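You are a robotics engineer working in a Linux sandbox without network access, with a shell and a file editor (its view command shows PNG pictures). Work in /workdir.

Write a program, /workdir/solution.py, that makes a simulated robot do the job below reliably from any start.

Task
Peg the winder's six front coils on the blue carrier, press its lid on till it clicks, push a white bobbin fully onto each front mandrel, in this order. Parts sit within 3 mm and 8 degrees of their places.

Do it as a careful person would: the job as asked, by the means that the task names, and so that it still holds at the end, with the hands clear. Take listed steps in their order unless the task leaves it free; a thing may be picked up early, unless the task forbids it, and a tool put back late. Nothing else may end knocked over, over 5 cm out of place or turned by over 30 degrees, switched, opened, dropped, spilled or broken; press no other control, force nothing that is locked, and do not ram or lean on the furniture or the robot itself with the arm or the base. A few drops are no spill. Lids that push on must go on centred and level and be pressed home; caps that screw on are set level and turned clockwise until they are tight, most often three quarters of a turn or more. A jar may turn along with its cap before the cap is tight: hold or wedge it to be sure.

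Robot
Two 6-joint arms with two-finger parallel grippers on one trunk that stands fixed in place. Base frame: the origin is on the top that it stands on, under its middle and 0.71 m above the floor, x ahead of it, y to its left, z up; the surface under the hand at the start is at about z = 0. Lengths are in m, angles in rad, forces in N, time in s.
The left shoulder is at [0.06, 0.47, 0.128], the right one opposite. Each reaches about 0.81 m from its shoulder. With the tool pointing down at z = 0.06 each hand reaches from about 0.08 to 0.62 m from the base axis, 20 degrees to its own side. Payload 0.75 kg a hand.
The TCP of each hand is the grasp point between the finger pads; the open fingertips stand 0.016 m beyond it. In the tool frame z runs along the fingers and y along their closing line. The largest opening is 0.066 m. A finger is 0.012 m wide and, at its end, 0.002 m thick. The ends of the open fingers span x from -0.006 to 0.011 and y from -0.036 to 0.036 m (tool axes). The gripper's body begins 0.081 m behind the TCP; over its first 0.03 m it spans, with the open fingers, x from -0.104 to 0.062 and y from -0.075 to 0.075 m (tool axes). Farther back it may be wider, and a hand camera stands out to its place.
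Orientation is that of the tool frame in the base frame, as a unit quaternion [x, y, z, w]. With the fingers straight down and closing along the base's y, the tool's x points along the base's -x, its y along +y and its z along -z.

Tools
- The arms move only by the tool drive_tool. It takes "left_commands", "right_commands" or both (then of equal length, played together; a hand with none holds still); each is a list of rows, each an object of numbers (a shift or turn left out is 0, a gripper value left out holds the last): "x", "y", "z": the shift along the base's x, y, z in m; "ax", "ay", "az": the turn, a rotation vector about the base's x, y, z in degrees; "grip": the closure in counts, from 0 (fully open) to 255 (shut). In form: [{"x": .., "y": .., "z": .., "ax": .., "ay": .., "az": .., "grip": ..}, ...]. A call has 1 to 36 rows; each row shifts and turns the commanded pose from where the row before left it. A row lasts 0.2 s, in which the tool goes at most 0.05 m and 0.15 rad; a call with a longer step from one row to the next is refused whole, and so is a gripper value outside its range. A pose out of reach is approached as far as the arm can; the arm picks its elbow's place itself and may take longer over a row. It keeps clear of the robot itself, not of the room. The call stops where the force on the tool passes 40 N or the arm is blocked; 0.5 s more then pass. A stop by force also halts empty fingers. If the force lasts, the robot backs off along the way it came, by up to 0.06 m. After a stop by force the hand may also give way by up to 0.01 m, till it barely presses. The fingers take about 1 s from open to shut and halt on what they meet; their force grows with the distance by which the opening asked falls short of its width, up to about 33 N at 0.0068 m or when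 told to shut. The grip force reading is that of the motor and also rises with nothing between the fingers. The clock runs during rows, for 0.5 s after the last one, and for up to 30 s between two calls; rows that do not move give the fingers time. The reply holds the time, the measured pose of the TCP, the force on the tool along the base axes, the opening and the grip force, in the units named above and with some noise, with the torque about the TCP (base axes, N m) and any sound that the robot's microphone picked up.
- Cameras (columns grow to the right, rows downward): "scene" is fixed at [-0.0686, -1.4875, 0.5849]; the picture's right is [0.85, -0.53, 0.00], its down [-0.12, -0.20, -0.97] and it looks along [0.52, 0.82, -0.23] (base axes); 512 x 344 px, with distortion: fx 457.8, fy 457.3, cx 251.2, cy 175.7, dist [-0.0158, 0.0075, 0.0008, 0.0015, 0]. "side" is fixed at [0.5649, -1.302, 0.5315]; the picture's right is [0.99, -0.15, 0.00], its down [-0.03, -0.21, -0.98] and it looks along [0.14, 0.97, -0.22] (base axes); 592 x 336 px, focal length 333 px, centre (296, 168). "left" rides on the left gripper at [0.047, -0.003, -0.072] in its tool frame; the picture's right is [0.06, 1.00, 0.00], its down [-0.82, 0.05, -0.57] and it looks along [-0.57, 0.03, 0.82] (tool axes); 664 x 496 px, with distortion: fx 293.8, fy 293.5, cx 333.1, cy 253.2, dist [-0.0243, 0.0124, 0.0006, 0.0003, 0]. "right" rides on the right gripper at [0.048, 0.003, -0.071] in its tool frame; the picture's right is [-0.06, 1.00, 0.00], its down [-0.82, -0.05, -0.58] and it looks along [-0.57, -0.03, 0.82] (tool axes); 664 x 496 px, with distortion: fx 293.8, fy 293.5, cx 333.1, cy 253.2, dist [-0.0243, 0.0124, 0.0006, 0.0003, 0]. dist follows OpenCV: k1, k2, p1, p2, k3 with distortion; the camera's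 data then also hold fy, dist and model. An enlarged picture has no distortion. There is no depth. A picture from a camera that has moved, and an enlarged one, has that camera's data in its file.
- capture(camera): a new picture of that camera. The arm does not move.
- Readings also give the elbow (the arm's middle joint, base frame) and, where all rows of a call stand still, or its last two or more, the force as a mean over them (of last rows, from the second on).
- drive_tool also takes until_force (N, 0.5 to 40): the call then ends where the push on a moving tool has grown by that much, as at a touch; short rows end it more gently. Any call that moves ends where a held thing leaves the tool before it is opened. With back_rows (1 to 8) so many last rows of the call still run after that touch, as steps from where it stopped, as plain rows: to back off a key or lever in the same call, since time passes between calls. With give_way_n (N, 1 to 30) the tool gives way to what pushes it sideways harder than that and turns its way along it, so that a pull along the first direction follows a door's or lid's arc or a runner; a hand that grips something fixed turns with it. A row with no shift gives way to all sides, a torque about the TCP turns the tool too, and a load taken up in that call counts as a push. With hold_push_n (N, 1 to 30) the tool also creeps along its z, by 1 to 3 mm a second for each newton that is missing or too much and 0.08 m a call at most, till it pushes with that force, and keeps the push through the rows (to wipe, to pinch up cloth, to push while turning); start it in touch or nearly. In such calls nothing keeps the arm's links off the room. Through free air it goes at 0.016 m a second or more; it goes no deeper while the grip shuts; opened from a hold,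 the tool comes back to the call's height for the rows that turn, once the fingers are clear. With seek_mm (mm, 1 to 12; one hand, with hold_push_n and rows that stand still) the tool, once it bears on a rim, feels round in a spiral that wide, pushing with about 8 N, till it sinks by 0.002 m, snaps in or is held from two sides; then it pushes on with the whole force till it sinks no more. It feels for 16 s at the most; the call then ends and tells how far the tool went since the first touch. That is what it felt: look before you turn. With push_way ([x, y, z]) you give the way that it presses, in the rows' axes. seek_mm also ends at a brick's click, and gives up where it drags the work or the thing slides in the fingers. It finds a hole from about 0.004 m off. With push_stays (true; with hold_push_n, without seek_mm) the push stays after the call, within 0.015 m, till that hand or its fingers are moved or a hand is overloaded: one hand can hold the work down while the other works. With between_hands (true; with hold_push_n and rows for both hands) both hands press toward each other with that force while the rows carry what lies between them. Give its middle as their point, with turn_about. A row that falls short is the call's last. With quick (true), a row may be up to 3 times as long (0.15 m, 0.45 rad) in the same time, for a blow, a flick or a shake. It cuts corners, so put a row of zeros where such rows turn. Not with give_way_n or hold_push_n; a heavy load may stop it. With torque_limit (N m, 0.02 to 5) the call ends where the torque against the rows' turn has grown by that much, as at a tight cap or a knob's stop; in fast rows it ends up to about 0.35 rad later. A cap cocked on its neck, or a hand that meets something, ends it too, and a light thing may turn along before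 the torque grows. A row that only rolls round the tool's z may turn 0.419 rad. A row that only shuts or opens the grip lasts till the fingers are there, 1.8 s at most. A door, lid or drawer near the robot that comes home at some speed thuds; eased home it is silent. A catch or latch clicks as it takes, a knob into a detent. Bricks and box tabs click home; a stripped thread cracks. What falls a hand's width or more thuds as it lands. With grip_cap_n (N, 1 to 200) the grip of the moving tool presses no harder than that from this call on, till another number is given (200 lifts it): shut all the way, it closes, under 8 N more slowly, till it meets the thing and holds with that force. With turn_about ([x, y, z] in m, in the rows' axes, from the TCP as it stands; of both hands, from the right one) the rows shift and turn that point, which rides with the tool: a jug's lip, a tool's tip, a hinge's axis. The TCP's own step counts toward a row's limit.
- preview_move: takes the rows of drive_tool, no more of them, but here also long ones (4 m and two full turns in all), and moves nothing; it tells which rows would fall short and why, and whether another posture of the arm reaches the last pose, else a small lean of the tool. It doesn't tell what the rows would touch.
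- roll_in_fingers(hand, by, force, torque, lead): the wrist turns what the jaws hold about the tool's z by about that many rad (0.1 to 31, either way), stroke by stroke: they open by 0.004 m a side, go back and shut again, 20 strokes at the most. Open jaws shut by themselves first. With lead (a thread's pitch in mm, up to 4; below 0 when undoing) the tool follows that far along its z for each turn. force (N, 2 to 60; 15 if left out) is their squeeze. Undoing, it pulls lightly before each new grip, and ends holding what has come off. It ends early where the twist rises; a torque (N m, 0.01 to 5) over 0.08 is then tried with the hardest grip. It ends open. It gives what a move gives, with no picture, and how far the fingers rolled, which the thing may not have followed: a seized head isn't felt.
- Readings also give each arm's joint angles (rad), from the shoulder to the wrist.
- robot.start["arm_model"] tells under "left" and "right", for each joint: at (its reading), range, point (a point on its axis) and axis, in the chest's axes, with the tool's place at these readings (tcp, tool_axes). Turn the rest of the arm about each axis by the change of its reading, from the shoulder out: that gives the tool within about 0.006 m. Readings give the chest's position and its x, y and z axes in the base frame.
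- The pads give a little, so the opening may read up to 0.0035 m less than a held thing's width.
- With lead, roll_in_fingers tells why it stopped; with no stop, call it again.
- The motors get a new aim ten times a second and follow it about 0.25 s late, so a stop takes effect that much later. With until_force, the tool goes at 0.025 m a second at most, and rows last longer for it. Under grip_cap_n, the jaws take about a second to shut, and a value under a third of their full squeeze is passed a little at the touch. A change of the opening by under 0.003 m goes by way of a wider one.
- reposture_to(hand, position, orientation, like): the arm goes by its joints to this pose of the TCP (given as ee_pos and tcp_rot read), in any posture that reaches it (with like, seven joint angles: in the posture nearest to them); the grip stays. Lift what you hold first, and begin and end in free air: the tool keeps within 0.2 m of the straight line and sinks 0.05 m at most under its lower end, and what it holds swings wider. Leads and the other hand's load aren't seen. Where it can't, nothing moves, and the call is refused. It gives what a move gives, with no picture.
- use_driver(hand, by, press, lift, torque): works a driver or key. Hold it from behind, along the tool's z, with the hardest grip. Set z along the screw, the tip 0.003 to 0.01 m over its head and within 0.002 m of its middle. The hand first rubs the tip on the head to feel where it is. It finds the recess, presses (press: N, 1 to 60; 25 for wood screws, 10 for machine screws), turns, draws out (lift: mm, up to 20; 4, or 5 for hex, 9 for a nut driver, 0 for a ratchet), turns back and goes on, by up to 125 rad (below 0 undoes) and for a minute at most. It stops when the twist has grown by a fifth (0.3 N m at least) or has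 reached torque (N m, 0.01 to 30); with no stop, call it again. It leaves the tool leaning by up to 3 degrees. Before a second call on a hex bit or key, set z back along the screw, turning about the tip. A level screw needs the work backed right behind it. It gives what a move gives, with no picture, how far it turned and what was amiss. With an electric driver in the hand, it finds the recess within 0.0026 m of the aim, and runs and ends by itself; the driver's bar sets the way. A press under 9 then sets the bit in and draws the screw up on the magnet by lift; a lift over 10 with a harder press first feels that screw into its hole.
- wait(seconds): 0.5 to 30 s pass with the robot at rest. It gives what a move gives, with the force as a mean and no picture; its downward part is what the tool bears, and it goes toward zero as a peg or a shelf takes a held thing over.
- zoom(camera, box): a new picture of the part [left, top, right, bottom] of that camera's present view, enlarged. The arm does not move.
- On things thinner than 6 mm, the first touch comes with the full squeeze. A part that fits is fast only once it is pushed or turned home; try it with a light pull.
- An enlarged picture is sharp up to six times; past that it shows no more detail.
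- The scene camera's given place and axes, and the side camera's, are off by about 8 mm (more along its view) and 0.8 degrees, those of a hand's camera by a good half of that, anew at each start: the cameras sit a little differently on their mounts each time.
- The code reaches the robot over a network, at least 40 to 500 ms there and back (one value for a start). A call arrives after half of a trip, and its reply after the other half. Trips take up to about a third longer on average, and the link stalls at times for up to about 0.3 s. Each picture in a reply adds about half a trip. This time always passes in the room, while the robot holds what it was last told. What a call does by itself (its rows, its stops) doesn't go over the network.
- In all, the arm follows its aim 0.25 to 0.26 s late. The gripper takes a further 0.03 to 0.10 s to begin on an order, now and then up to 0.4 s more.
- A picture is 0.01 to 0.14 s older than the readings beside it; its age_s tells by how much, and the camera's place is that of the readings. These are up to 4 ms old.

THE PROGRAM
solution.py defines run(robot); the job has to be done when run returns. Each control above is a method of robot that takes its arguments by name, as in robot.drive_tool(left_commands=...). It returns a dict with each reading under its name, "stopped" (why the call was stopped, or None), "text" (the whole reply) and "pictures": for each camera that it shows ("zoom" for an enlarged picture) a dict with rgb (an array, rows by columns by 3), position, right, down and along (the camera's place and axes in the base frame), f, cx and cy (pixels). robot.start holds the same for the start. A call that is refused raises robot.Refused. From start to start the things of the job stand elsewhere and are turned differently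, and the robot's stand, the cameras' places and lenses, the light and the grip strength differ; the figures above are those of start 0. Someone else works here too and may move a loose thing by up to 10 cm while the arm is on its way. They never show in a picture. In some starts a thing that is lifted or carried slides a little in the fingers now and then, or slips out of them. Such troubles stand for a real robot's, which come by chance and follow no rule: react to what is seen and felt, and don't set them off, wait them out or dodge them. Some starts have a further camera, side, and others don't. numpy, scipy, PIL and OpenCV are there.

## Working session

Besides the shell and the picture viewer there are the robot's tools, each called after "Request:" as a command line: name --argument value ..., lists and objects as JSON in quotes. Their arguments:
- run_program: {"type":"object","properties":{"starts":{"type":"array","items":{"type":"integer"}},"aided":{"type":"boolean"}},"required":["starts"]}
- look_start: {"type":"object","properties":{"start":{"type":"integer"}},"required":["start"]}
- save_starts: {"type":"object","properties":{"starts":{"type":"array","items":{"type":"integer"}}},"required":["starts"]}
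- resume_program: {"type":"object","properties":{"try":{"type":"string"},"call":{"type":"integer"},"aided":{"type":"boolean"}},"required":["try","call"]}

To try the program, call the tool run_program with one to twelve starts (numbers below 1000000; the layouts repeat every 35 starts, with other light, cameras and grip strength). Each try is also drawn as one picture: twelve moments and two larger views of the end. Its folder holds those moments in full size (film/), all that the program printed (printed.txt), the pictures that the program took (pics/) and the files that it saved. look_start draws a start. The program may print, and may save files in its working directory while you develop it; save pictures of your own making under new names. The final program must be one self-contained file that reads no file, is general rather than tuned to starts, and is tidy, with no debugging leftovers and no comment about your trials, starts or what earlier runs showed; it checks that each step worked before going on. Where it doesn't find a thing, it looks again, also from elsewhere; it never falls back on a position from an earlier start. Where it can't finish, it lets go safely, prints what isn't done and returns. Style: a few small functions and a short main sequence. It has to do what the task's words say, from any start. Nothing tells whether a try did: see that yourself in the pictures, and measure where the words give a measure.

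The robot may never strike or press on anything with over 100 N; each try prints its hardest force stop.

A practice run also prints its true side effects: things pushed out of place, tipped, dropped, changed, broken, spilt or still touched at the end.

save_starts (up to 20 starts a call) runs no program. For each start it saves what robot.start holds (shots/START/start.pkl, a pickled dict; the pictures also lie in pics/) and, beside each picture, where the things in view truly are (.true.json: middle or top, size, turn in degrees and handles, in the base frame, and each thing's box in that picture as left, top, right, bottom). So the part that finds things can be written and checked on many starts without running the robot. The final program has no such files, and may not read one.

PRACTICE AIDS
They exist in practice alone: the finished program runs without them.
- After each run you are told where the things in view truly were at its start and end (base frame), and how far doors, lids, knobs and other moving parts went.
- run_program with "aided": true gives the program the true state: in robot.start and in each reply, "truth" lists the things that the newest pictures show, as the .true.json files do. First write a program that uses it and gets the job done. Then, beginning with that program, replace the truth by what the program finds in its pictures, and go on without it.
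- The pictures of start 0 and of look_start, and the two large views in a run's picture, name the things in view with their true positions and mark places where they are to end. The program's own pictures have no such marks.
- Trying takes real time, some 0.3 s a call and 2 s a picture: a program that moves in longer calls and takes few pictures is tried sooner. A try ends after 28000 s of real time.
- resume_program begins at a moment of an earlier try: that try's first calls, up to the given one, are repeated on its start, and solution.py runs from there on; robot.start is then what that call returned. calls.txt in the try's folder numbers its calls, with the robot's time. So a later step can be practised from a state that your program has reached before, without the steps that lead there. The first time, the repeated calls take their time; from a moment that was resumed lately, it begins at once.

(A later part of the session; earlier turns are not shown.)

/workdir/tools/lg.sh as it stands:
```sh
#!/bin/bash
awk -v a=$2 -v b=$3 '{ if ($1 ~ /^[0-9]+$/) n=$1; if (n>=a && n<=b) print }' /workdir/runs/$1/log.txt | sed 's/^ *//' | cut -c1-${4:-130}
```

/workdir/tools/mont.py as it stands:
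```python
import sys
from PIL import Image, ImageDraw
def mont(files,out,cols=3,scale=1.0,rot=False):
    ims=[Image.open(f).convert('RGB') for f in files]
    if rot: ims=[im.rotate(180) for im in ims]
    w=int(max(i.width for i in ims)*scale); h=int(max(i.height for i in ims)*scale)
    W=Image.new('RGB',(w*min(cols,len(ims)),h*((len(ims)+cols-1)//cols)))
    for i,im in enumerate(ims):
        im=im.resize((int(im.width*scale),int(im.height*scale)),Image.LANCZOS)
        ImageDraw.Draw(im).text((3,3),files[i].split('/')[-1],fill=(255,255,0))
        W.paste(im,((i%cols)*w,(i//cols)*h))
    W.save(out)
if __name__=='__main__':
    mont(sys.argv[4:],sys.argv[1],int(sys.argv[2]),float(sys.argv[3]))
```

```bash
cd /workdir; tools/lg.sh 031_start29 95 200 170
```

```text
97 peg_coil l t 151.2 [199.2  51.9  72. ] F [-1.  -0.6  0.9] w 22.5 21.9  
look v022 coil sh 0.89 [-1.  -0.   2.5 -0.1 -1.8 -0.1] at [195.6  51.5  69.6]
load [  0.4   0.1 -14.5   0.   -1.6  -0.7]
look v023 carrier sh 0.76 [-3.7 -0.4  0.3  0.1  0.2 -0.9] at [207.1   3.   34.8]
> enter l call 99
100 approach l t 154.5 [189.1  46.8  54.7] F [ 0.2 -0.1  1.6] w 22.5 22.1  
approach 1 calls, miss [ 0.5 -0.4 -0.1 -0.   0.   0. ]
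101 enter l t 156.4 [189.2  46.   50.6] F [-0.4  2.  -0.7] w 22.5 21.9 stopped in row 6 (left hand): the force on the tool changed by as much as was asked; the c 
102 approach l t 158.3 [189.2  47.2  53. ] F [ 0.5 -0.9  1.7] w 22.5 22.4  
103 approach l t 160.3 [188.9  46.3  54.3] F [ 0.9 -0.4  0.8] w 22.5 22.4  
104 approach l t 162.2 [189.3  47.2  53.5] F [-0.1 -0.8  1.7] w 22.5 22.3  
approach 3 calls, miss [ 0.3 -0.1  1.1  0.2  0.   0.1]
105 enter l t 165.4 [188.9  47.1  35.8] F [ 1.5 -2.5  1.5] w 22.5 22.1 stopped in row 13 (left hand): the force on the tool changed by as much as was asked; the  
entered [ 0.7 -0.1  0.3  0.3  0.   0. ]
106 let_go l t 166.6 [188.2  50.   35.8] F [0.  1.4 0.2] w 34.8 0.1  
107 let_go l t 168.5 [189.2  46.8  68.8] F [ 0.5  1.4 -1.5] w 34.8 0.0  
look v024 coil sh 0.88 [ 1.7  0.1 -0.5 -0.2  1.8  0.6] at [184.4  47.1  35.3]
109 rest l t 173.2 [236.8 366.  324.6] F [ 0.2 -0.6  2.2] w 34.8 0.1  
> move_coil r call 109
110 face r t 177.6 [ 353.  -114.6  185. ] F [-0.9  1.3  1.1] w 45.2 0.1  
look v025 coil sh 0.63 [-5.8 -6.  18.1  2.8  2.  -2.5] at [ 440.9 -117.4  192.4]
> take r coil call 111
> find r coil call 111
112 hover r t 182.1 [ 244.3 -366.8  178.4] F [-1.9  0.7 -1.5] w 45.2 0.0  
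sightings [(174, -572)]
look v026 coil sh 0.27 [16.2  5.8 -5.8  1.9 -1.8 88.5] at [ 180.8 -555.8   24.8]
115 hover r t 184.8 [ 165.1 -363.6  257.2] F [ 0.8 -0.2 -2.4] w 45.2 0.2  
sightings []
117 hover r t 186.7 [ 266.6 -364.8  254.7] F [-2.  -0.7 -2.6] w 45.2 0.1  
sightings [(444, -190)]
look v027 coil sh 0.00 [ -7.2  11.2 -10.7   0.   -0.   10. ] at [ 455.2 -198.2   29.7]
120 hover r t 189.4 [ 164.2 -245.5  255.4] F [ 0.2 -2.4 -2.4] w 45.2 0.0  
sightings [(162, -572), (434, 210)]
look v028 coil sh 0.20 [-4.3 -9.3  8.9  1.3 -2.7 89.9] at [ 152.7 -576.3   10.1]
look v029 coil sh 0.17 [-12.1 -12.6   9.3   2.9  -1.7  92.3] at [421.4 197.9   9.7]
124 hover r t 192.6 [ 265.7 -244.4  254.8] F [-2.  -2.5 -2.3] w 45.2 0.1  
sightings [(298, -572), (428, -356), (442, 147)]
look v030 coil sh 0.00 [-13.5   5.3  14.7   0.    0.   10. ] at [ 433.3 -370.5    4.3]
look v031 coil sh 0.00 [ -4.4  -4.1   3.5   0.9  -0.2 129.5] at [ 294.9 -576.4   15.5]
look v032 coil sh 0.31 [ -9.8 -10.   -6.4  -0.5   2.9  68.3] at [455.8 151.8  25.4]
129 hover r t 197.5 [ 164.3 -487.   260.7] F [1.8 0.1 1.5] w 45.2 0.1  
sightings []
131 hover r t 199.4 [ 266.  -488.2  255.8] F [-2.1 -0.5 -1.9] w 45.2 0.0  
sightings [(254, -544)]
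look v033 coil sh 0.23 [ 2.4 16.5 -7.9 -3.7  2.7 95. ] at [ 252.6 -528.5   26.9]
!! TROUBLE at 133 in find : the coil was not found | 
134  r t 201.7 [ 267.2 -488.3  255.9] F [-2.5 -1.1 -2.2] w 53.4 0.0  
135  r t 203.7 [ 260.8 -488.3  294.6] F [-2.  0. -2.] w 53.4 0.1  
> move_coil r call 135
136 face r t 208.6 [ 353.7 -113.2  185.5] F [0.2 0.6 0.8] w 45.2 0.1  
look v034 coil sh 0.63 [-6.8 -6.8 20.3  2.5  0.2 -2.9] at [ 443.1 -118.3  193.4]
> take r coil call 137
> find r coil call 137
138 hover r t 213.1 [ 265.  -486.8  179.4] F [-2.   0.5 -1.9] w 45.2 0.1  
sightings []
140 hover r t 215.2 [ 164.9 -490.2  257.8] F [ 0.2  0.6 -1.2] w 45.2 0.1  
sightings []
142 hover r t 217.2 [ 265.1 -489.   254.6] F [-2.  -1.  -1.4] w 45.2 0.0  
sightings [(252, -546)]
look v035 coil sh 0.19 [ -5.1  16.9 -11.4  -3.6   2.1  23.8] at [ 252.  -529.1   30.4]
145 hover r t 220.2 [ 163.1 -368.9  257.5] F [-0.7 -1.  -2.7] w 45.2 0.1  
sightings []
147 hover r t 222.1 [ 266.8 -366.4  255.6] F [-2.8 -0.2 -1.6] w 45.2 0.0  
sightings [(440, -189)]
look v036 coil sh 0.26 [-5.1 -6.6  7.5  0.5 -1.5 84. ] at [ 433.4 -195.1   11.5]
150 hover r t 225.5 [ 163.6 -609.5  258.6] F [-1.2  1.7 -2.5] w 45.2 0.0  
sightings [(133, -330)]
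look v037 coil sh 0.15 [-2.   2.  12.1  1.3  0.8 99.6] at [ 134.5 -327.3    6.9]
153 hover r t 228.1 [ 266.  -609.1  254.4] F [-1.7  1.5 -1.8] w 45.2 0.0  
sightings []
!! TROUBLE at 154 in find : the coil was not found | 
155  r t 229.6 [ 267.2 -609.1  254.7] F [-2.5  1.3 -1.9] w 53.0 0.0  
156  r t 231.5 [ 261.9 -608.3  294.2] F [-1.4  1.9 -2. ] w 53.0 0.0  
> move_coil r call 156
157 face r t 237.3 [ 352.1 -114.6  187.2] F [-0.3  0.5  1. ] w 45.4 0.1  
look v038 coil sh 0.62 [-6.3 -5.9 20.   5.   0.4 -1.8] at [ 442.8 -117.3  192.9]
> take r coil call 158
> find r coil call 158
159 hover r t 242.2 [ 266.5 -606.6  177.8] F [-1.4  2.1 -1.6] w 45.4 0.0  
sightings [(296, -388)]
look v039 coil sh 0.49 [ -2.3   0.2 -22.5  -3.7  -1.2  -3.3] at [ 298.4 -389.2   41.5]
162 hover r t 245.1 [ 164.9 -610.   257.5] F [ 0.8 -0.9 -3. ] w 45.4 0.0  
sightings [(278, -526)]
look v040 coil sh 0.00 [-11.  -11.    7.2  -0.    0.   40. ] at [ 291.6 -534.9   11.8]
165 hover r t 247.5 [ 266.5 -610.1  254.5] F [-1.5  1.1 -2.7] w 45.4 0.1  
sightings []
167 hover r t 249.8 [ 162.  -487.3  259.3] F [ 0.1 -0.6  0.4] w 45.4 0.1  
sightings []
169 hover r t 251.8 [ 266.  -487.1  255.4] F [-0.8  0.3 -1.8] w 45.4 0.0  
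sightings []
171 hover r t 254.7 [ 165.8 -727.9  255.6] F [ 0.1  2.2 -2.4] w 45.4 0.2  
sightings [(444, -567)]
look v041 coil sh 0.00 [ 0. -0.  0. -0.  0.  0.] at [ 444. -568.   19.]
174 hover r t 257.0 [ 264.7 -728.2  255.2] F [-1.8  3.2 -2.2] w 45.4 0.0  
sightings [(452, -562)]
look v042 coil sh 0.00 [-0.  0.  0.  0. -0. -0.] at [ 452. -562.   19.]
!! TROUBLE at 176 in find : the coil was not found | 
177  r t 258.9 [ 266.1 -729.9  255.2] F [-2.5  2.3 -1.8] w 53.2 0.0  
178  r t 260.8 [ 261.3 -729.3  294.6] F [-1.8  3.  -2.5] w 53.2 0.1  
> move_coil r call 178
179 face r t 267.4 [ 352.4 -112.7  191.4] F [-0.6  0.8  0.9] w 45.4 0.0  
look v043 coil sh 0.69 [-8.4 -5.1 24.6  2.   5.3 -2.5] at [ 447.4 -116.5  195. ]
part on [-8.4 -5.1 20.6  2.   5.3 -2.5]
> pull_coil r call 180
> grab r coil call 180
181 grab r t 269.5 [ 402.8 -115.5  202.4] F [-2.7 -4.2  1.2] w 35.2 0.1  
look v044 coil sh 0.83 [-5.9  8.4 -2.3  4.1  2.6  2.9] at [ 445.9 -107.9  200.7]
183 approach r t 272.1 [ 423.4 -103.3  210.3] F [-2.1 -4.   0.4] w 35.2 0.0  
184 approach r t 274.0 [ 423.9 -104.3  209.7] F [-1.  -3.2  1.2] w 35.2 0.1  
approach 2 calls, miss [-0.5 -0.4  0.1 -0.2  0.1 -0. ]
185 grab r t 276.1 [ 442.9 -103.9  209. ] F [-2.3 -3.  -0.7] w 35.2 0.0  
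look v045 coil sh 0.75 [ 1.3  2.2 -1.3 -0.6  0.2  0.9] at [ 442.9 -102.7  203. ]
187 grab r t 277.8 [ 443.1 -102.1  209.9] F [-1.6 -1.2  1.7] w 22.8 22.2  
188 slide r t 278.9 [ 443.  -102.   210.1] F [ 7.7  7.5 -0.5] w 22.8 22.2  
189 slide r t 280.6 [ 439.9 -101.5  210.1] F [17.4  7.9  5.4] w 22.8 21.9  
190 slide r t 281.9 [ 438.6 -101.5  210. ] F [19.5  9.8  3.9] w 22.8 22.2  
191 slide r t 283.0 [ 436.1 -101.5  210. ] F [18.1  8.8  4.4] w 22.8 22.2  
192 slide r t 284.1 [ 434.  -101.9  209.9] F [18.8 10.3  4.4] w 22.8 21.4  
193 slide r t 285.3 [ 432.9 -101.6  209.9] F [19.5  8.7  3.5] w 22.8 22.6  
194 slide r t 286.4 [ 431.3 -101.2  210. ] F [18.9  9.3  4.4] w 22.8 22.6  
195 slide r t 287.5 [410.2 -90.2 203.9] F [0.8 2.8 0.7] w 22.8 22.2  
196 slide r t 289.2 [ 406.2 -101.6  209.8] F [ 1.   3.3 -0.2] w 22.8 21.7  
slide -> 0.0329
197 face r t 290.3 [ 371.9 -104.3  210.4] F [2.4 3.1 0. ] w 22.8 21.5  
> peg_coil r call 197
> find r carrier call 197
198 hover r t 293.7 [205.2   1.3 164.9] F [-0.7 -4.8  0.5] w 22.8 22.3  
sightings [(179, 20)]
look v046 carrier sh 0.45 [-3.4 -2.4 -4.7  1.2 -0.3  0.4] at [182.6  17.6  34.7]
```

```bash
cd /workdir; tools/lg.sh 031_start29 0 60 170; python tools/mont.py /tmp/m.jpg 3 0.6 runs/031_start29/v00[4-9].jpg runs/031_start29/v025.jpg runs/031_start29/v043.jpg runs/031_start29/v044.jpg
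```

```text
> find_stations l call 0
1 face l t 5.1 [296.1  99.7 245.8] F [-0.3  0.3  0.9] w 45.2 0.0  
find_fingers -> 1.0000
look v001 coil sh 0.84 [14.  35.1 11.1  0.1 -2.6 -1.9] at [426.1 135.1 213. ]
4 face l t 7.7 [336.  137.3 234.5] F [-0.2 -3.4 -1.2] w 45.2 0.1  
look v002 coil sh 0.65 [-2.9  3.6  7.1  0.9 -0.9 -4.7] at [431.8 139.9 211.9]
look v003 coil sh 0.32 [ 1.8 11.6  5.6 -3.2  0.4  7.2] at [437.  254.5 209.2]
7 rest l t 13.5 [237.2 372.3 324.8] F [ 0.8  0.4 -1. ] w 45.2 0.0  
> find_stations r call 7
8 face r t 17.5 [ 292.1 -371.   250.3] F [-1.3 -0.1  1.7] w 45.0 0.0  
find_fingers -> 1.0000
look v004 coil sh 0.90 [ 43.5 -35.1  12.2  -2.1   0.9   1.9] at [ 427.2 -405.1  183.5]
11 face r t 20.4 [ 334.6 -412.7  213. ] F [-0.6  1.2  1.5] w 45.0 0.1  
look v005 coil sh 0.45 [ 3.4 -9.3  2.5  1.  -2.   0.6] at [ 429.3 -420.8  183.2]
> park_lid r call 12
> take r lid call 12
> find r lid call 12
13 hover r t 24.7 [254.  -93.9 168.6] F [-2.9 -3.2 -1.1] w 45.0 0.1  
sightings [(204, -60)]
look v006 lid sh 0.91 [ 0.9 -2.2 -2.4 -0.   0.5  3.1] at [204.1 -62.2  49.4]
tray 0.306
lean 0
> grab r lid call 16
17 grab r t 27.4 [208.6 -62.6  94.1] F [0.6 0.4 1.3] w 53.1 0.0  
look v007 lid sh 0.89 [ -5.2 -10.2   4.2  -2.4   2.7   2.5] at [209.8 -72.7  44.8]
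19 approach r t 30.1 [215.3 -76.1  67.8] F [ 0.3 -0.5  1.3] w 53.1 0.1  
20 approach r t 32.1 [214.3 -75.5  66.1] F [ 0.3 -0.5  1.6] w 53.1 0.1  
approach 2 calls, miss [ 0.2 -0.5  0.1  0.1  0.2  0. ]
21 grab r t 34.0 [214.1 -74.7  52.9] F [-0.4 -1.5  9.1] w 52.2 0.0  
22 grab r t 35.6 [214.3 -73.8  52.9] F [ 0.8 -1.   5.9] w 43.1 21.7  
23 lift r t 37.2 [213.7 -74.3  67.9] F [ 0.5  0.  -2.4] w 43.3 22.1  
24 lift r t 38.5 [215.2 -71.4 126.9] F [ 0.4 -0.1 -3.7] w 43.5 21.9  
look v008 lid sh 0.98 [-5.   0.3 -3.6 -1.2  0.8  0.6] at [216.8 -71.8 124.2]
load [ -5.3  -1.  -12.   -1.    0.8   0.6]
> put_down r call 25
26 put_down r t 41.4 [  97.3 -201.9   79.7] F [ 0.6 -0.3  0.7] w 43.5 22.5  
27 put_down r t 42.7 [  97.6 -201.    73.5] F [0.  0.4 1.7] w 43.5 21.8  
28 put_down r t 46.2 [  97.9 -199.6   51.4] F [ 0.6 -1.3  0.5] w 43.5 21.5 stopped in row 14 (right hand): the force on the tool changed by as much as was asked; the 
29 let_go r t 47.3 [  97.6 -200.5   51.5] F [-0.9 -2.   1.4] w 53.0 0.0  
30 let_go r t 49.3 [  97.6 -198.3   85.4] F [ 0.6 -0.2 -1.5] w 53.1 0.2  
31 rest r t 52.8 [ 235.5 -365.4  316.1] F [-1.1 -0.6 -2. ] w 53.1 0.0  
> draw_carrier l call 31
> find l carrier call 31
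32 hover l t 56.0 [253.8  80.1 162.9] F [-1.9  4.  -1.1] w 45.2 0.1  
sightings [(273, 84)]
look v009 carrier sh 0.76 [-6.9  0.8 -1.9  2.2  1.   0.3] at [280.3  85.   31.9]
tray 0.350
lean 0
> grab l carrier call 35
36 grab l t 59.1 [259.3  47.6  74.9] F [ 0.  -0.9  0.8] w 16.0 0.1  
look v010 carrier sh 0.79 [-0.3 -1.  -1.7  0.5  0.2 -0.5] at [282.8  88.3  34.5]
38 approach l t 62.0 [264.8  47.5  50.8] F [ 1.  -0.4  1.7] w 16.0 0.1  
39 approach l t 64.0 [263.4  46.4  51.7] F [ 0.4 -0.3  1.5] w 16.0 0.0  
approach 2 calls, miss [-1.   0.2  0.2  0.1 -0.2  0.2]
40 grab l t 65.9 [263.2  46.3  36.9] F [0.8 0.3 0.5] w 16.0 0.1  
41 grab l t 67.0 [262.9  46.4  36.4] F [0.2 1.3 3.9] w 7.1 21.3  
42 draw_carrier l t 70.7 [185.6 -37.9  38. ] F [-1.4  6.1  0.1] w 7.1 21.7  
43 let_go l t 71.8 [185.4 -39.6  37.6] F [ 0.1  2.7 -0.2] w 16.0 0.0  
44 let_go l t 73.7 [184.8 -40.3  73. ] F [ 0.5  0.6 -1.7] w 16.0 0.0  
> move_coil l call 44
45 face l t 77.8 [356.3 139.4 219.1] F [-0.2 -0.6  1.6] w 44.8 0.0  
look v011 coil sh 0.91 [-4.8 -1.5 14.1 -3.5  5.5  4.1] at [441.5 141.5 215.8]
part on [-4.8 -1.5 10.1 -3.5  5.5  4.1]
> pull_coil l call 46
> grab l coil call 46
47 grab l t 79.8 [398.5 139.2 221.5] F [-1.8  3.3  0.8] w 34.7 0.0  
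look v012 coil sh 0.88 [-3.4 -3.2 -1.4  0.1  1.  -0.2] at [440.6 138.  219.1]
49 approach l t 82.4 [419.6 135.1 225.3] F [-1.8  3.4 -0.1] w 34.7 0.0  
50 approach l t 84.3 [419.1 136.3 226.4] F [-1.2  2.5  0.6] w 34.7 0.0  
approach 2 calls, miss [-0.6  0.1 -0.3  0.2  0.3  0.1]
51 grab l t 86.5 [438.5 135.5 225.8] F [-2.3  2.5  0.5] w 34.7 0.1  
look v013 coil sh 0.79 [ 0.3  0.  -0.3  0.5  0.2  0.1] at [439.9 136.6 222. ]
53 grab l t 88.2 [439. 136. 226.] F [-3.1  4.  -0.3] w 23.4 22.0  
54 slide l t 89.3 [439.1 136.2 226. ] F [ 7.7 -5.7 -1.3] w 23.4 21.4  
55 slide l t 91.0 [435.9 136.2 226.2] F [17.7 -4.7  3. ] w 23.4 22.0  
56 slide l t 92.1 [434.1 136.1 225.9] F [18.7 -5.5  2.5] w 23.4 22.2  
57 slide l t 93.2 [432.5 136.  226.2] F [18.7 -6.1  2.3] w 23.4 22.4  
58 slide l t 94.3 [430.3 136.  226.1] F [18.  -6.3  3.7] w 23.4 22.3  
59 slide l t 95.5 [428.9 136.  226.1] F [18.  -5.3  3.3] w 23.4 21.9  
60 slide l t 96.6 [427.4 136.  225.9] F [18. -6.  3.] w 23.4 22.4  
```

View /tmp/m.jpg

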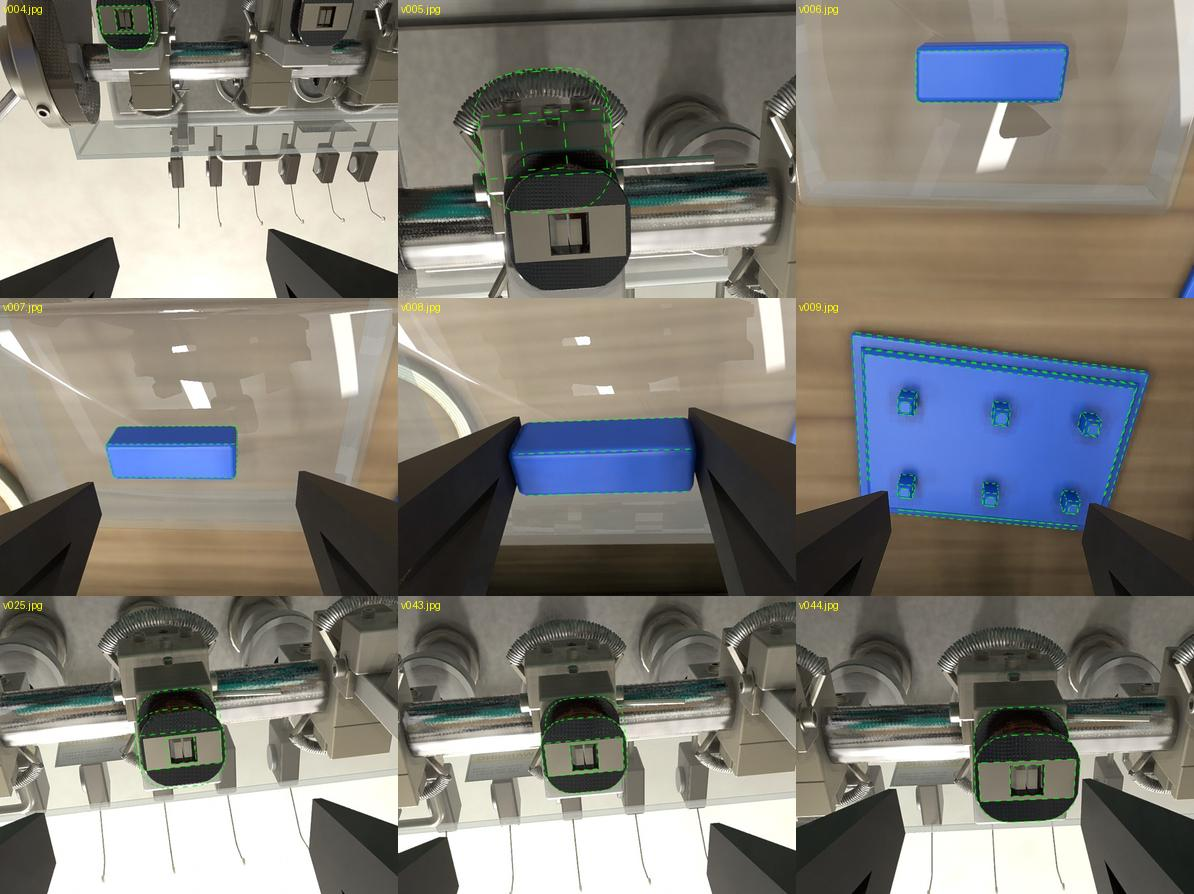

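```bash
cd /workdir; grep -v -E "^\s*[0-9]+ (slide|approach|let_go|rest|lift)" runs/031_start29/log.txt | awk '{ if ($1 ~ /^[0-9]+$/) n=$1; if (n>=197 && n<=610) print }' | sed 's/^ *//' | cut -c1-130 | grep -v "^approach" | head -330
```

```text
197 face r t 290.3 [ 371.9 -104.3  210.4] F [2.4 3.1 0. ] w 22.8 21.5  
> peg_coil r call 197
> find r carrier call 197
198 hover r t 293.7 [205.2   1.3 164.9] F [-0.7 -4.8  0.5] w 22.8 22.3  
sightings [(179, 20)]
look v046 carrier sh 0.45 [-3.4 -2.4 -4.7  1.2 -0.3  0.4] at [182.6  17.6  34.7]
201 hover r t 296.9 [166.  -20.7 259.5] F [ 0.8  0.8 -2.7] w 22.8 21.8  
sightings [(167, 24)]
look v047 carrier sh 0.73 [-5.4 -1.8 -3.7 -2.9  5.6 -0.2] at [172.6  22.   33.7]
tray 0.334
204 hover r t 300.3 [193.5   8.4 163.9] F [-0.2  0.3  2.2] w 22.8 21.7  
sightings [(178, 20)]
look v048 carrier sh 0.79 [-5.2 -4.8 -4.  -3.5  6.  -0. ] at [183.   15.8  34. ]
tray 0.344
207 peg_coil r t 303.7 [232.9   1.4  67. ] F [0.  0.7 1.4] w 22.8 21.9  
look v049 coil sh 0.81 [-1.8 -0.4  1.1 -1.2 -1.3 -0.9] at [228.7   3.   65.7]
load [  0.2   0.  -14.5  -1.1  -0.8   0.3]
look v050 carrier sh 0.80 [-4.5  3.5 -3.2 -1.  -0.4  2.3] at [199.1  11.2  36.7]
> enter r call 209
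211 enter r t 310.6 [224.6   8.4  38.4] F [-1.9 -0.1  2.4] w 22.8 22.0 stopped in row 13 (right hand): the force on the tool chang
entered [-0.5  1.4 -0.6 -0.1 -0.  -0.5]
look v051 coil sh 0.76 [ 0.2  1.6 -0.8 -0.7  1.8 -1. ] at [219.8  10.3  37.5]
> move_coil r call 214
215 face r t 318.5 [ 350.5 -210.9  199.1] F [-0.9  0.2  1.6] w 44.9 0.1  
look v052 coil sh 0.77 [-10.9  -9.1  20.8   2.9   5.1  -1.5] at [ 443.7 -220.6  197.5]
part on [-10.9  -9.1  16.8   2.9   5.1  -1.5]
> pull_coil r call 216
> grab r coil call 216
217 grab r t 320.4 [ 397.9 -217.9  204.6] F [-2.  -2.9  0.1] w 34.9 0.0  
look v053 coil sh 0.79 [-4.5  8.8 -2.2  4.5  1.7  2.4] at [ 442.3 -211.5  202. ]
221 grab r t 326.9 [ 440.2 -207.1  209.1] F [-2.  -2.  -0.1] w 34.9 0.1  
look v054 coil sh 0.79 [ 1.6  1.2 -1.6 -0.9  0.7  0.6] at [ 439.2 -206.6  203.5]
223 grab r t 328.6 [ 440.2 -205.4  209. ] F [-1.9 -1.1 -0.3] w 22.6 22.0  
slide -> 0.0295
233 face r t 341.2 [ 366.3 -208.8  211.2] F [ 1.5  3.1 -1.2] w 22.6 22.6  
> peg_coil r call 233
> find r carrier call 233
234 hover r t 344.8 [196.7   6.6 162.7] F [-1.4 -5.6 -1.4] w 22.6 22.0  
sightings [(178, 21)]
look v055 carrier sh 0.57 [-6.2 -2.8 -2.8 -1.9  4.8 -1. ] at [184.   18.2  32.8]
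tray 0.336
237 peg_coil r t 348.1 [189.   11.7  66.1] F [-0.1  0.9  1.7] w 22.6 21.8  
look v056 coil sh 0.75 [-1.6 -0.1  0.3 -1.3 -1.  -0.9] at [185.8  12.6  65.7]
look v057 coil sh 0.74 [-1.7 -2.2  0.5 -5.1 -1.1  2.2] at [185.9  12.7  65.6]
look v058 coil sh 0.68 [-1.5  2.3  0.4  4.3 -1.2 -2.5] at [185.7  12.7  65.8]
look v059 coil sh 0.48 [-2.4 -0.2  1.9 -1.7 -1.4  2. ] at [189.7  12.1  63.5]
look v060 coil sh 0.56 [-5.9 -0.1  2.1 -1.2 -0.3 -0.6] at [187.   12.4  64.6]
look v061 coil sh 0.51 [-3.3  3.5 -1.9 -1.7 -1.8 -2.6] at [195.   15.5  65.4]
look v062 coil sh 0.58 [-9.  -0.1  4.4 -0.5 -1.6 -0.9] at [187.6  12.4  63.8]
load [ -0.7   0.  -16.2  -1.9  -0.6  -0.1]
look v063 carrier sh 0.73 [-3.9 -3.4 -3.9 -1.5  0.7  1.5] at [196.9   9.8  35.8]
> enter r call 239
241 enter r t 356.1 [179.6  10.6  37. ] F [ 0.  -1.5  0.2] w 22.6 22.2 stopped in row 13 (right hand): the force on the tool chang
entered [-0.1  0.3 -1.5 -0.2 -0.3 -0.2]
look v064 coil sh 0.79 [ 0.2  0.5 -1.4 -1.2  2.4 -0.5] at [176.   12.1  37.4]
> move_coil r call 244
245 face r t 364.5 [ 353.5 -309.4  201.6] F [0.  1.2 1.8] w 45.4 0.0  
look v065 coil sh 0.75 [-12.8 -10.   16.2   2.9   4.3  -0.9] at [ 439.1 -321.5  199.4]
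part on [-12.8 -10.   12.2   2.9   4.3  -0.9]
> pull_coil r call 246
> grab r coil call 246
247 grab r t 366.9 [ 393.6 -319.2  206.1] F [-2.8 -1.8  0.6] w 35.4 0.1  
look v066 coil sh 0.86 [-4.5  7.8 -0.4  4.4  0.7  2.3] at [ 439.4 -313.6  203.8]
251 grab r t 373.6 [ 437.3 -307.7  211. ] F [-2.4 -0.9 -0.6] w 35.4 0.0  
look v067 coil sh 0.83 [ 0.7  0.3 -1.9 -0.3  1.2  0.4] at [ 436.1 -309.4  205.5]
253 grab r t 375.3 [ 438.  -308.1  210.4] F [-4.2 -2.6  1.5] w 21.9 21.8  
slide -> 0.0248
264 face r t 388.9 [ 362.1 -308.1  214.1] F [ 2.2  2.5 -0.6] w 21.9 22.1  
> peg_coil r call 264
> find r carrier call 264
265 hover r t 392.4 [195.7  13.  162.9] F [-2.7 -5.2 -1.3] w 21.9 22.2  
sightings [(178, 24)]
look v068 carrier sh 0.58 [-4.9 -5.  -3.1 -2.5  5.3  0.7] at [183.3  18.7  33.1]
tray 0.340
268 peg_coil r t 396.2 [228.4 -36.6  68.6] F [0.4 0.4 1.4] w 21.9 21.5  
look v069 coil sh 0.89 [-2.  -0.   1.   1.2 -1.4  0.4] at [225.7 -35.4  69.1]
load [ -1.2  -0.1 -16.5   0.9  -0.3   0.5]
look v070 carrier sh 0.80 [-7.6  1.5 -5.4 -2.1  0.1  2.2] at [201.2  14.   38. ]
> enter r call 270
273 enter r t 403.8 [220.3 -35.7  47.2] F [-0.7 -2.1 -0.6] w 21.9 22.1 stopped in row 5 (right hand): the force on the tool change
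276 enter r t 409.5 [220.1 -34.5  50.3] F [-1.3 -2.4  0.2] w 21.9 21.7 stopped in row 6 (right hand): the force on the tool change
279 enter r t 416.9 [220.9 -35.4  35.5] F [-0.4 -2.3 -0.7] w 21.9 22.1 stopped in row 13 (right hand): the force on the tool chang
entered [-1.3 -1.2 -0.1 -0.1 -0.   0.3]
look v071 coil sh 0.80 [ 0.1 -0.9 -1.1 -0.7  1.7 -0.8] at [216.9 -33.6  37.4]
> move_coil r call 282
283 face r t 425.5 [ 353.  -410.5  199.3] F [0.4 1.4 2.1] w 45.0 0.0  
look v072 coil sh 0.72 [-19.1 -13.2  13.1   2.7   3.8  -0.3] at [ 435.9 -424.6  205.7]
part on [-19.1 -13.2   9.1   2.7   3.8  -0.3]
> pull_coil r call 284
> grab r coil call 284
285 grab r t 427.4 [ 390.7 -424.4  213.3] F [-2.7  0.6  0.2] w 35.0 0.0  
look v073 coil sh 0.87 [-3.5 11.7 -1.4  2.5  0.9  2.5] at [ 435.3 -412.9  209.2]
288 grab r t 432.2 [ 433.4 -409.3  215.3] F [-3.5 -0.5  0.2] w 35.0 0.1  
look v074 coil sh 0.79 [ 1.9  0.9 -1.8  2.6  0.6  1.2] at [ 432.2 -409.3  209. ]
290 grab r t 434.0 [ 433.9 -408.8  214.5] F [-3.1  1.2 -0.8] w 22.1 22.4  
slide -> 0.0254
302 face r t 448.7 [ 358.1 -403.7  218.1] F [3.3 0.8 0.2] w 22.1 21.8  
> peg_coil r call 302
> find r carrier call 302
303 hover r t 452.6 [200.3  10.9 164.2] F [-1.8 -5.4 -2. ] w 22.1 21.8  
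sightings [(178, 24)]
look v075 carrier sh 0.72 [-4.7 -5.3 -3.9 -3.2  6.4  0.1] at [182.9  18.4  33.9]
tray 0.344
306 peg_coil r t 455.9 [187.9 -35.6  69.1] F [0.3 0.6 1.8] w 22.1 21.8  
look v076 coil sh 0.80 [-2.1 -0.1  0.5 -0.5 -0.5 -0.7] at [184.2 -34.4  69.4]
load [ -0.8  -0.  -16.8   2.2  -0.4   0.6]
look v077 carrier sh 0.78 [-6.3  0.  -6.2 -1.  -0.7  3.2] at [201.6  10.6  39.1]
> enter r call 308
310 enter r t 462.8 [178.6 -32.6  36.5] F [-1.  -2.1  1.3] w 22.1 21.8 stopped in row 13 (right hand): the force on the tool chang
entered [-0.4 -0.6  0.3 -0.2 -0.1  0. ]
look v078 coil sh 0.79 [ 0.3 -0.8  0.  -0.6  1.4 -0.6] at [174.6 -31.3  38. ]
> close_lid r call 313
> find r carrier call 313
314 hover r t 467.7 [199.7  12.8 164.1] F [-0.6 -5.9 -1.7] w 35.2 0.0  
sightings [(178, 23)]
look v079 carrier sh 0.64 [-5.4 -4.2 -4.1 -2.9  6.  -0.9] at [183.5  19.2  34.1]
tray 0.344
> take r lid call 316
> find r lid call 316
317 hover r t 471.9 [ 101.4 -198.7  178.7] F [ 1.2  2.4 -0.4] w 35.2 0.1  
sightings [(80, -186)]
look v080 lid sh 0.84 [-0.5 -2.3  5.3 -0.4 -2.6  0.7] at [  81.3 -188.4   41.7]
tray 0.266
lean 0
> grab r lid call 320
321 grab r t 474.6 [  77.5 -190.6   89. ] F [ 0.3 -0.7  1.1] w 53.3 0.1  
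look v081 lid sh 0.96 [-13.5 -10.3   0.   -2.3   5.2   1.8] at [  89.9 -199.2   42.5]
325 grab r t 481.0 [  94.9 -200.    51.2] F [ 1.4 -2.3 12. ] w 52.1 0.0  
326 grab r t 482.6 [  94.6 -197.8   51.4] F [ 0.8 -0.7 12.1] w 43.1 22.1  
look v082 lid sh 1.00 [-7.4  2.5 -3.6 -0.3  0.9  1.3] at [ 100.9 -197.5  122.5]
load [ -8.6  -0.8 -12.3   0.1   0.9   1.7]
330 close_lid r t 488.6 [186.9  14.3 133.8] F [-1.5 -4.1 -2.2] w 43.1 21.5  
331 close_lid r t 489.5 [190.9  12.9 119.1] F [-0.3  0.1  0.6] w 43.1 22.4  
look v083 lid sh 0.98 [-0.9 -0.   0.8  0.1  2.3 -0. ] at [197.4  12.5 114.7]
load [ -9.4  -0.8 -11.5   0.2   3.2   1.7]
look v084 carrier sh 0.74 [ 3.3 -0.3 -1.1 -0.9  3.2  1.3] at [191.8  12.2  34.2]
334 close_lid r t 492.7 [188.9  10.6  75.7] F [ 0.4 -0.4  0.2] w 43.1 22.0  
look v085 lid sh 0.98 [-0.1  0.9  0.1  0.1  0.   0.1] at [194.4  11.2  71.7]
load [ -9.5   0.1 -11.4   0.3   3.2   1.8]
look v086 carrier sh 0.69 [-0.9 -0.6 -1.5 -1.1  1.8  0.9] at [196.4  10.2  36.1]
338 close_lid r t 497.9 [191.4   9.   65.8] F [-0.6  1.5  3.8] w 43.1 21.9  
slide -> 0.0040
!! TROUBLE at 346 in close_lid : the lid did not click | 
347  r t 509.2 [191.8  10.   62.7] F [-1.   0.6  5.6] w 43.1 22.1  
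348  r t 511.1 [191.9   9.3 100.3] F [ 0.6  0.7 -3.1] w 43.1 22.0  
> close_lid r call 348
> park_lid r call 348
> take r lid call 348
look v087 lid sh 0.94 [ 0.8 -0.9 -1.   1.2 -3.1 -0.6] at [196.1   9.3  97.9]
load [ -8.8  -0.8 -12.4   1.5   0.1   1.2]
> put_down r call 349
350 put_down r t 514.4 [  94.5 -199.8   84.5] F [ 0.2 -0.5  0.8] w 43.1 22.5  
351 put_down r t 515.8 [  94.2 -199.4   78.4] F [0.3 0.  1. ] w 43.1 22.0  
352 put_down r t 519.2 [  93.1 -200.2   56.2] F [-0.5  0.3 -0.8] w 43.2 22.1 stopped in row 14 (right hand): the force on the tool
> find r carrier call 354
355 hover r t 524.8 [196.1  15.3 160.9] F [-1.7 -5.5 -1.2] w 53.2 0.2  
sightings [(178, 23)]
look v088 carrier sh 0.46 [-4.1 -4.7 -6.6 -3.6  3.  -0.9] at [182.6  18.4  36.6]
358 hover r t 528.1 [163.7 -21.3 259.5] F [ 0.7 -0.3 -1.4] w 53.2 0.0  
sightings [(167, 26)]
look v089 carrier sh 0.73 [-5.8 -1.4 -3.1 -3.   5.5 -1. ] at [173.   24.5  33.1]
tray 0.336
361 hover r t 531.2 [193.3  11.2 165.1] F [0.1 0.3 1.8] w 53.2 0.0  
sightings [(178, 23)]
look v090 carrier sh 0.57 [-4.7 -4.8 -5.4 -3.5  4.4 -0.1] at [183.   18.5  35.4]
tray 0.334
> take r lid call 363
> find r lid call 363
364 hover r t 535.6 [ 104.  -198.   179.5] F [0.8 2.1 1.4] w 53.2 0.0  
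sightings [(74, -189)]
look v091 lid sh 0.88 [ 0.2 -2.4  3.9  3.3  0.  -2.9] at [  74.8 -192.4   43.1]
tray 0.264
lean 0
> grab r lid call 367
368 grab r t 538.3 [  77.  -185.6   90.3] F [ 0.5 -0.5  0.9] w 53.2 0.1  
look v092 lid sh 0.86 [ -8.5 -14.    1.3  -0.9   3.1   3.7] at [  83.9 -199.1   42.4]
371 grab r t 543.0 [  87.6 -198.4   52.3] F [ 1.2 -3.7 14.1] w 51.9 0.1  
372 grab r t 544.8 [  88.1 -197.3   52.2] F [ 0.9 -2.1 14.8] w 44.0 22.1  
look v093 lid sh 0.94 [-6.7  1.1 -3.7 -5.1  0.9 -1.5] at [  92.9 -197.9  119.8]
load [ -7.6  -0.7 -10.4  -4.3   1.   -0.7]
376 close_lid r t 551.1 [184.3  15.9 139.1] F [-2.1 -5.1 -1.3] w 44.0 21.8  
377 close_lid r t 552.0 [188.2  13.8 121.8] F [ 1.5  7.4 -0.2] w 43.9 21.9  
look v094 lid sh 0.96 [ 0.  -0.1 -0.  -0.8  0.  -0.5] at [192.1  10.9 117.3]
load [ -7.5  -0.7 -10.4  -5.1   1.   -1.2]
look v095 carrier sh 0.64 [-0.6  7.6  3.2 -5.2  3.4  0.8] at [192.3  18.6  31.8]
380 close_lid r t 554.8 [194.   11.   73.2] F [ 1.1  6.8 -0.9] w 43.9 22.0  
look v096 lid sh 1.00 [-0.7  0.   0.5  0.5  2.   0.2] at [197.6  10.4  68.1]
load [-8.3 -0.7 -9.9 -4.5  3.1 -1.1]
look v097 carrier sh 0.71 [-0.6  0.1 -3.6 -2.1  1.8  0.7] at [196.8  11.5  35.6]
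387 close_lid r t 565.3 [194.3  10.7  66.5] F [-0.3  0.2  0.8] w 43.9 21.6  
slide -> 0.0068
398 close_lid r t 579.6 [197.1  55.8  60.8] F [-2.2 -6.6  1.1] w 43.9 21.1  
> hand_over_bobbin r call 400
> take r bobbin call 400
> find r bobbin call 400
401 hover r t 586.4 [ 261.2 -377.9  174.1] F [2.8 1.6 0.7] w 52.6 0.1  
sightings [(202, -390), (221, -354), (237, -412), (241, -316), (260, -374), (282, -334)]
look v098 coil sh 0.81 [ 5.3 -4.3 -6.5 -6.7  4.  28.3] at [ 276.7 -338.3   31.5]
tray 0.348
lean 0
> grab r bobbin call 404
405 grab r t 589.7 [ 285.3 -357.7   74.7] F [0.4 1.2 1.8] w 34.8 0.1  
look v099 coil sh 0.97 [-2.9 -1.9 -2.6 -0.7 -1.6  2.4] at [ 283.3 -357.8   31. ]
408 grab r t 594.3 [ 284.3 -362.1   33.5] F [0.  0.4 1.3] w 34.8 0.0  
409 grab r t 595.6 [ 284.3 -362.2   33.3] F [0.4 0.8 4.7] w 23.1 22.4  
look v100 coil sh 0.89 [-3.  -1.4  0.9  0.8 -1.3  0.7] at [ 288.4 -360.2  107.2]
load [ -2.7  -0.2 -12.4   1.1  -1.3   0.4]
413 hand_over_bobbin r t 600.7 [ 201.1 -360.   137.6] F [2.4 1.4 1.3] w 23.1 21.9  
> put_down r call 413
414 put_down r t 604.1 [144.4 -80.8  47.8] F [-0.1 -0.1  1.9] w 23.1 21.8  
415 put_down r t 605.4 [144.4 -80.8  41.8] F [-0.3  0.8  0.7] w 23.1 21.5  
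416 put_down r t 608.1 [144.5 -79.6  28.5] F [ 0.  -0.5  2.2] w 23.1 21.9 stopped in row 10 (right hand): the force on the tool ch
> fit_bobbin l call 419
> take l bobbin call 419
> find l bobbin call 419
420 hover l t 619.1 [145.2 -31.6 161.6] F [-1.1  5.1 -1.6] w 34.8 0.1  
sightings [(150, -76), (182, 61), (185, 6), (223, 119), (385, 180), (443, -117)]
look v101 coil sh 0.79 [  3.3  -2.7  -1.9   4.3  -1.9 168.8] at [146.7 -78.7  26.9]
tray 0.360
lean 0
> grab l bobbin call 423
424 grab l t 622.1 [155.8 -73.9  70.9] F [-0.6 -0.9  1.1] w 34.8 0.0  
look v102 coil sh 0.84 [ 2.1 -1.9 -0.  -0.2 -0.3  0.1] at [150.7 -77.8  26.1]
427 grab l t 626.8 [153.7 -76.6  29. ] F [ 0.8 -0.3  0.1] w 34.8 0.0  
428 grab l t 628.1 [153.4 -76.4  28.8] F [-0.2  4.1  2.8] w 23.4 21.7  
look v103 coil sh 0.76 [-0.3  0.9  0.1  0.3  1.4 -0.4] at [151.6 -81.5 108.2]
look v104 coil sh 0.67 [-0.3  0.5 -0.1 -1.7  1.5  3. ] at [151.3 -80.1 108.2]
look v105 coil sh 0.79 [-1.   2.2  1.3  6.5  0.3 -1.3] at [152.4 -81.7 107. ]
look v106 coil sh 0.46 [-0.7  0.9  1.5  0.9 -1.8  3.2] at [154.4 -81.  106.4]
look v107 coil sh 0.43 [-3.8  1.   5.3  1.7 -0.   2.8] at [153.4 -81.2 103.6]
look v108 coil sh 0.35 [-6.3  0.7  7.2  0.   2.8  2. ] at [159.4 -80.3  97.9]
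look v109 coil sh 0.51 [-6.1  0.7 -0.5 -1.2  0.9 -0.7] at [151.4 -81.8 110.1]
load [ -1.1  -0.1 -11.9  -1.3   0.4  -1. ]
> mount_bobbin l call 431
432 face l t 637.6 [362.5 133.4 250.8] F [ 0.1 -0.5  1. ] w 23.3 21.8  
look v110 coil sh 0.87 [ 0.7  0.2 -1.2  1.6  1.2  0.8] at [363.7 133.9 248.3]
load [ -0.5   0.  -13.2   0.4   1.6  -0.2]
434 mount_bobbin l t 639.3 [408.3 136.4 245.6] F [-1.8  1.8  0.1] w 23.3 21.9  
look v111 mandrel sh 0.81 [-0.1 -0.2  1.1 -1.1 -0.  -0.3] at [441.  136.3 222.1]
> enter l call 435
438 enter l t 645.4 [424.3 136.  225.2] F [-3.3  4.3  0.2] w 23.3 22.0  
entered [ -0.3  -0.2 -12.9  -0.    0.3  -0.3]
slide -> 0.0163
453 face l t 664.8 [363.1 136.8 226.4] F [ 1.  -3.6 -0.6] w 45.2 0.1  
look v112 coil sh 0.95 [-0.8 -0.2  4.7 -0.3  0.   0. ] at [440.6 136.3 222.7]
part on [-0.8 -0.2  0.7 -0.3  0.   0. ]
> hand_over_bobbin r call 455
> take r bobbin call 455
> find r bobbin call 455
456 hover r t 672.0 [ 261.2 -380.2  166.3] F [-1.   0.9  0.8] w 35.0 0.0  
sightings [(202, -390), (215, -193), (221, -355), (237, -412), (241, -318), (260, -374), (292, -332), (364, -429), (441, -461)]
look v113 coil sh 0.26 [ -8.5  -3.7 -13.8  -1.2  -0.1   1.4] at [ 437.3 -469.5   38.8]
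look v114 coil sh 0.07 [-5.  -6.9 -0.3  0.8 -0.3 16.3] at [ 357.1 -435.    25.3]
look v115 coil sh 0.15 [  5.6  -1.   -2.3   0.2   0.4 120.1] at [ 286.4 -333.    27.3]
look v116 coil sh 0.87 [ 4.4 -4.  -2.6 -7.1  2.7 28.5] at [ 255.6 -378.    27.6]
tray 0.342
lean 0
> grab r bobbin call 462
463 grab r t 677.0 [ 259.5 -396.2   74.9] F [0.  0.7 1.3] w 35.0 0.1  
look v117 coil sh 0.90 [-9.2  0.3 -3.2 -0.1 -2.2  2.3] at [ 265.7 -398.    31.5]
466 grab r t 681.6 [ 266.4 -401.3   33.7] F [0.1 0.  2.2] w 35.0 0.0  
467 grab r t 682.8 [ 266.9 -401.2   33.2] F [-1.3  0.5  4.8] w 23.1 22.6  
look v118 coil sh 0.74 [-2.3 -0.3  0.   0.1 -0.1 -0.2] at [ 268.1 -398.9  108.5]
look v119 coil sh 0.87 [-3.6 -1.9  1.7 -6.  -0.1  1.1] at [ 269.2 -399.5  106.9]
load [ -2.9   0.1 -12.1   2.3  -0.2   1.4]
471 hand_over_bobbin r t 687.9 [ 202.5 -399.3  136.9] F [ 1.6 -0.4  0.9] w 23.2 21.9  
> put_down r call 471
472 put_down r t 691.2 [144.5 -81.5  46.3] F [-0.3 -0.8  1.9] w 23.2 22.1  
473 put_down r t 692.5 [144.3 -81.4  41.1] F [1.  0.7 0.8] w 23.2 21.4  
474 put_down r t 695.1 [144.5 -81.2  28.2] F [ 0.2 -1.5  1.2] w 23.2 21.9 stopped in row 9 (right hand): the force on the tool cha
> fit_bobbin l call 477
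> take l bobbin call 477
> find l bobbin call 477
478 hover l t 706.3 [146.2 -31.9 159.8] F [-0.6  5.4 -0.4] w 45.2 0.1  
sightings [(148, -76), (182, 7), (182, 64), (210, 124), (394, -366), (438, -110), (443, -276), (450, -322), (451, -144)]
look v120 coil sh 0.77 [-4.  -0.4 -1.7  1.5 -3.3 77.4] at [147.6 -80.   26.7]
tray 0.364
lean 0
> grab l bobbin call 481
482 grab l t 709.2 [155.9 -74.8  70.1] F [-0.9 -0.7  0.7] w 35.1 0.1  
look v121 coil sh 0.85 [ 2.8 -1.3 -0.3 -0.  -0.5 -0.1] at [151.3 -78.9  26.2]
485 grab l t 713.9 [154.2 -78.1  28.5] F [ 0.7 -0.1  1.1] w 35.1 0.0  
486 grab l t 715.0 [153.9 -77.9  28. ] F [-0.9  2.6  2.5] w 23.1 22.2  
look v122 coil sh 0.69 [ 0.4  0.2 -0.3 -0.1  0.2 -0.2] at [152.3 -83.9 112.7]
look v123 coil sh 0.76 [-0.5 -1.4  0.9 -6.1  0.6  1.1] at [153.1 -83.4 111.5]
look v124 coil sh 0.84 [-0.6  1.9  1.2  6.8  0.2 -0.9] at [153.3 -83.7 111.2]
load [ -0.9  -0.1 -13.   -1.5   0.   -0.5]
> mount_bobbin l call 489
490 face l t 723.1 [363.6  30.9 240.6] F [ 0.6 -0.5  1.8] w 23.0 22.2  
look v125 coil sh 0.88 [-0.1  0.1  0.1  0.2 -0.1 -0.1] at [365.2  31.2 237.6]
load [ -1.    0.  -12.9  -1.2  -0.1  -0.6]
492 mount_bobbin l t 724.8 [408.8  35.3 245.4] F [-1.5  3.6  0.6] w 23.0 22.1  
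look v126 mandrel sh 0.78 [-1.2 -0.5  0.4 -0.8 -0.2 -0.2] at [441.6  34.8 222.6]
> enter l call 493
500 enter l t 739.3 [422.5  33.9 223.9] F [-1.3  0.9  0. ] w 23.0 22.1 stopped in row 4 (left hand): the force on the tool changed
503 enter l t 744.7 [422.8  34.  223.3] F [-4.3  5.2  0.1] w 23.0 22.2  
507 enter l t 752.0 [425.6  34.6 226.4] F [-3.6  5.2  0. ] w 23.0 22.2  
entered [ -2.   -0.3 -12.7  -0.2  -0.1  -0. ]
slide -> 0.0180
521 face l t 769.7 [364.2  34.7 227.4] F [ 2.3 -4.4 -1.3] w 44.4 0.1  
look v127 coil sh 0.96 [-1.9  0.1  5.  -0.2 -0.3  0.4] at [442.2  35.3 223.7]
part on [-1.9  0.1  1.  -0.2 -0.3  0.4]
> fit_bobbin r call 523
> take r bobbin call 523
> find r bobbin call 523
524 hover r t 777.2 [ 259.  -379.6  167.8] F [0.  0.8 2. ] w 35.1 0.0  
sightings [(202, -392), (215, -192), (223, -352), (237, -412), (244, -316), (292, -332), (362, -429), (441, -461)]
look v128 coil sh 0.82 [ 3.2 -5.1  3.   3.6  0.7 28.1] at [ 198.8 -397.1   22. ]
tray 0.338
lean -10
> grab r bobbin call 528
529 grab r t 780.8 [ 214.5 -395.9   65.4] F [ 0.3 -1.6  1.9] w 35.1 0.0  
look v129 coil sh 0.40 [-11.9 -17.4  -3.8  -4.6   1.2   5.9] at [ 204.5 -410.7   23.5]
!! TROUBLE at 530 in grab : the bobbin was not seen where it was expected | 
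531  r t 782.4 [ 214.  -395.5   63.6] F [ 1.9 -0.9  0.7] w 44.2 0.0  
532  r t 784.4 [ 222.3 -397.4  103.8] F [-0.3  0.7 -2.5] w 44.2 0.2  
> fit_bobbin r call 532
> take r bobbin call 532
> find r bobbin call 532
533 hover r t 786.1 [ 260.1 -381.5  163.6] F [ 0.8 -0.3 -2.6] w 44.2 0.0  
sightings [(204, -390), (223, -355), (240, -412), (244, -318), (294, -332)]
look v130 coil sh 0.83 [ 4.3 -7.1  3.7  2.3 -0.1 28.6] at [ 199.7 -397.1   21.3]
tray 0.340
lean -20
> grab r bobbin call 539
540 grab r t 790.3 [ 221.5 -401.3   62.3] F [ 0.2 -0.5  0.9] w 35.5 0.1  
look v131 coil sh 0.56 [-17.  -12.8  -3.8   3.5  -2.2   5.3] at [ 209.5 -411.4   24.1]
544 grab r t 796.9 [ 221.  -415.5   38.9] F [-1.1 -1.2  5.1] w 37.9 1.5 stopped in row 6 (right hand): the force on the tool passe
!! TROUBLE at 544 in grab : the fingers did not get round the bobbin | ght hand): the force on the tool passed its limit 
545  r t 798.0 [ 219.9 -415.6   39.9] F [-0.4 -1.3  0.9] w 46.0 0.0  
```

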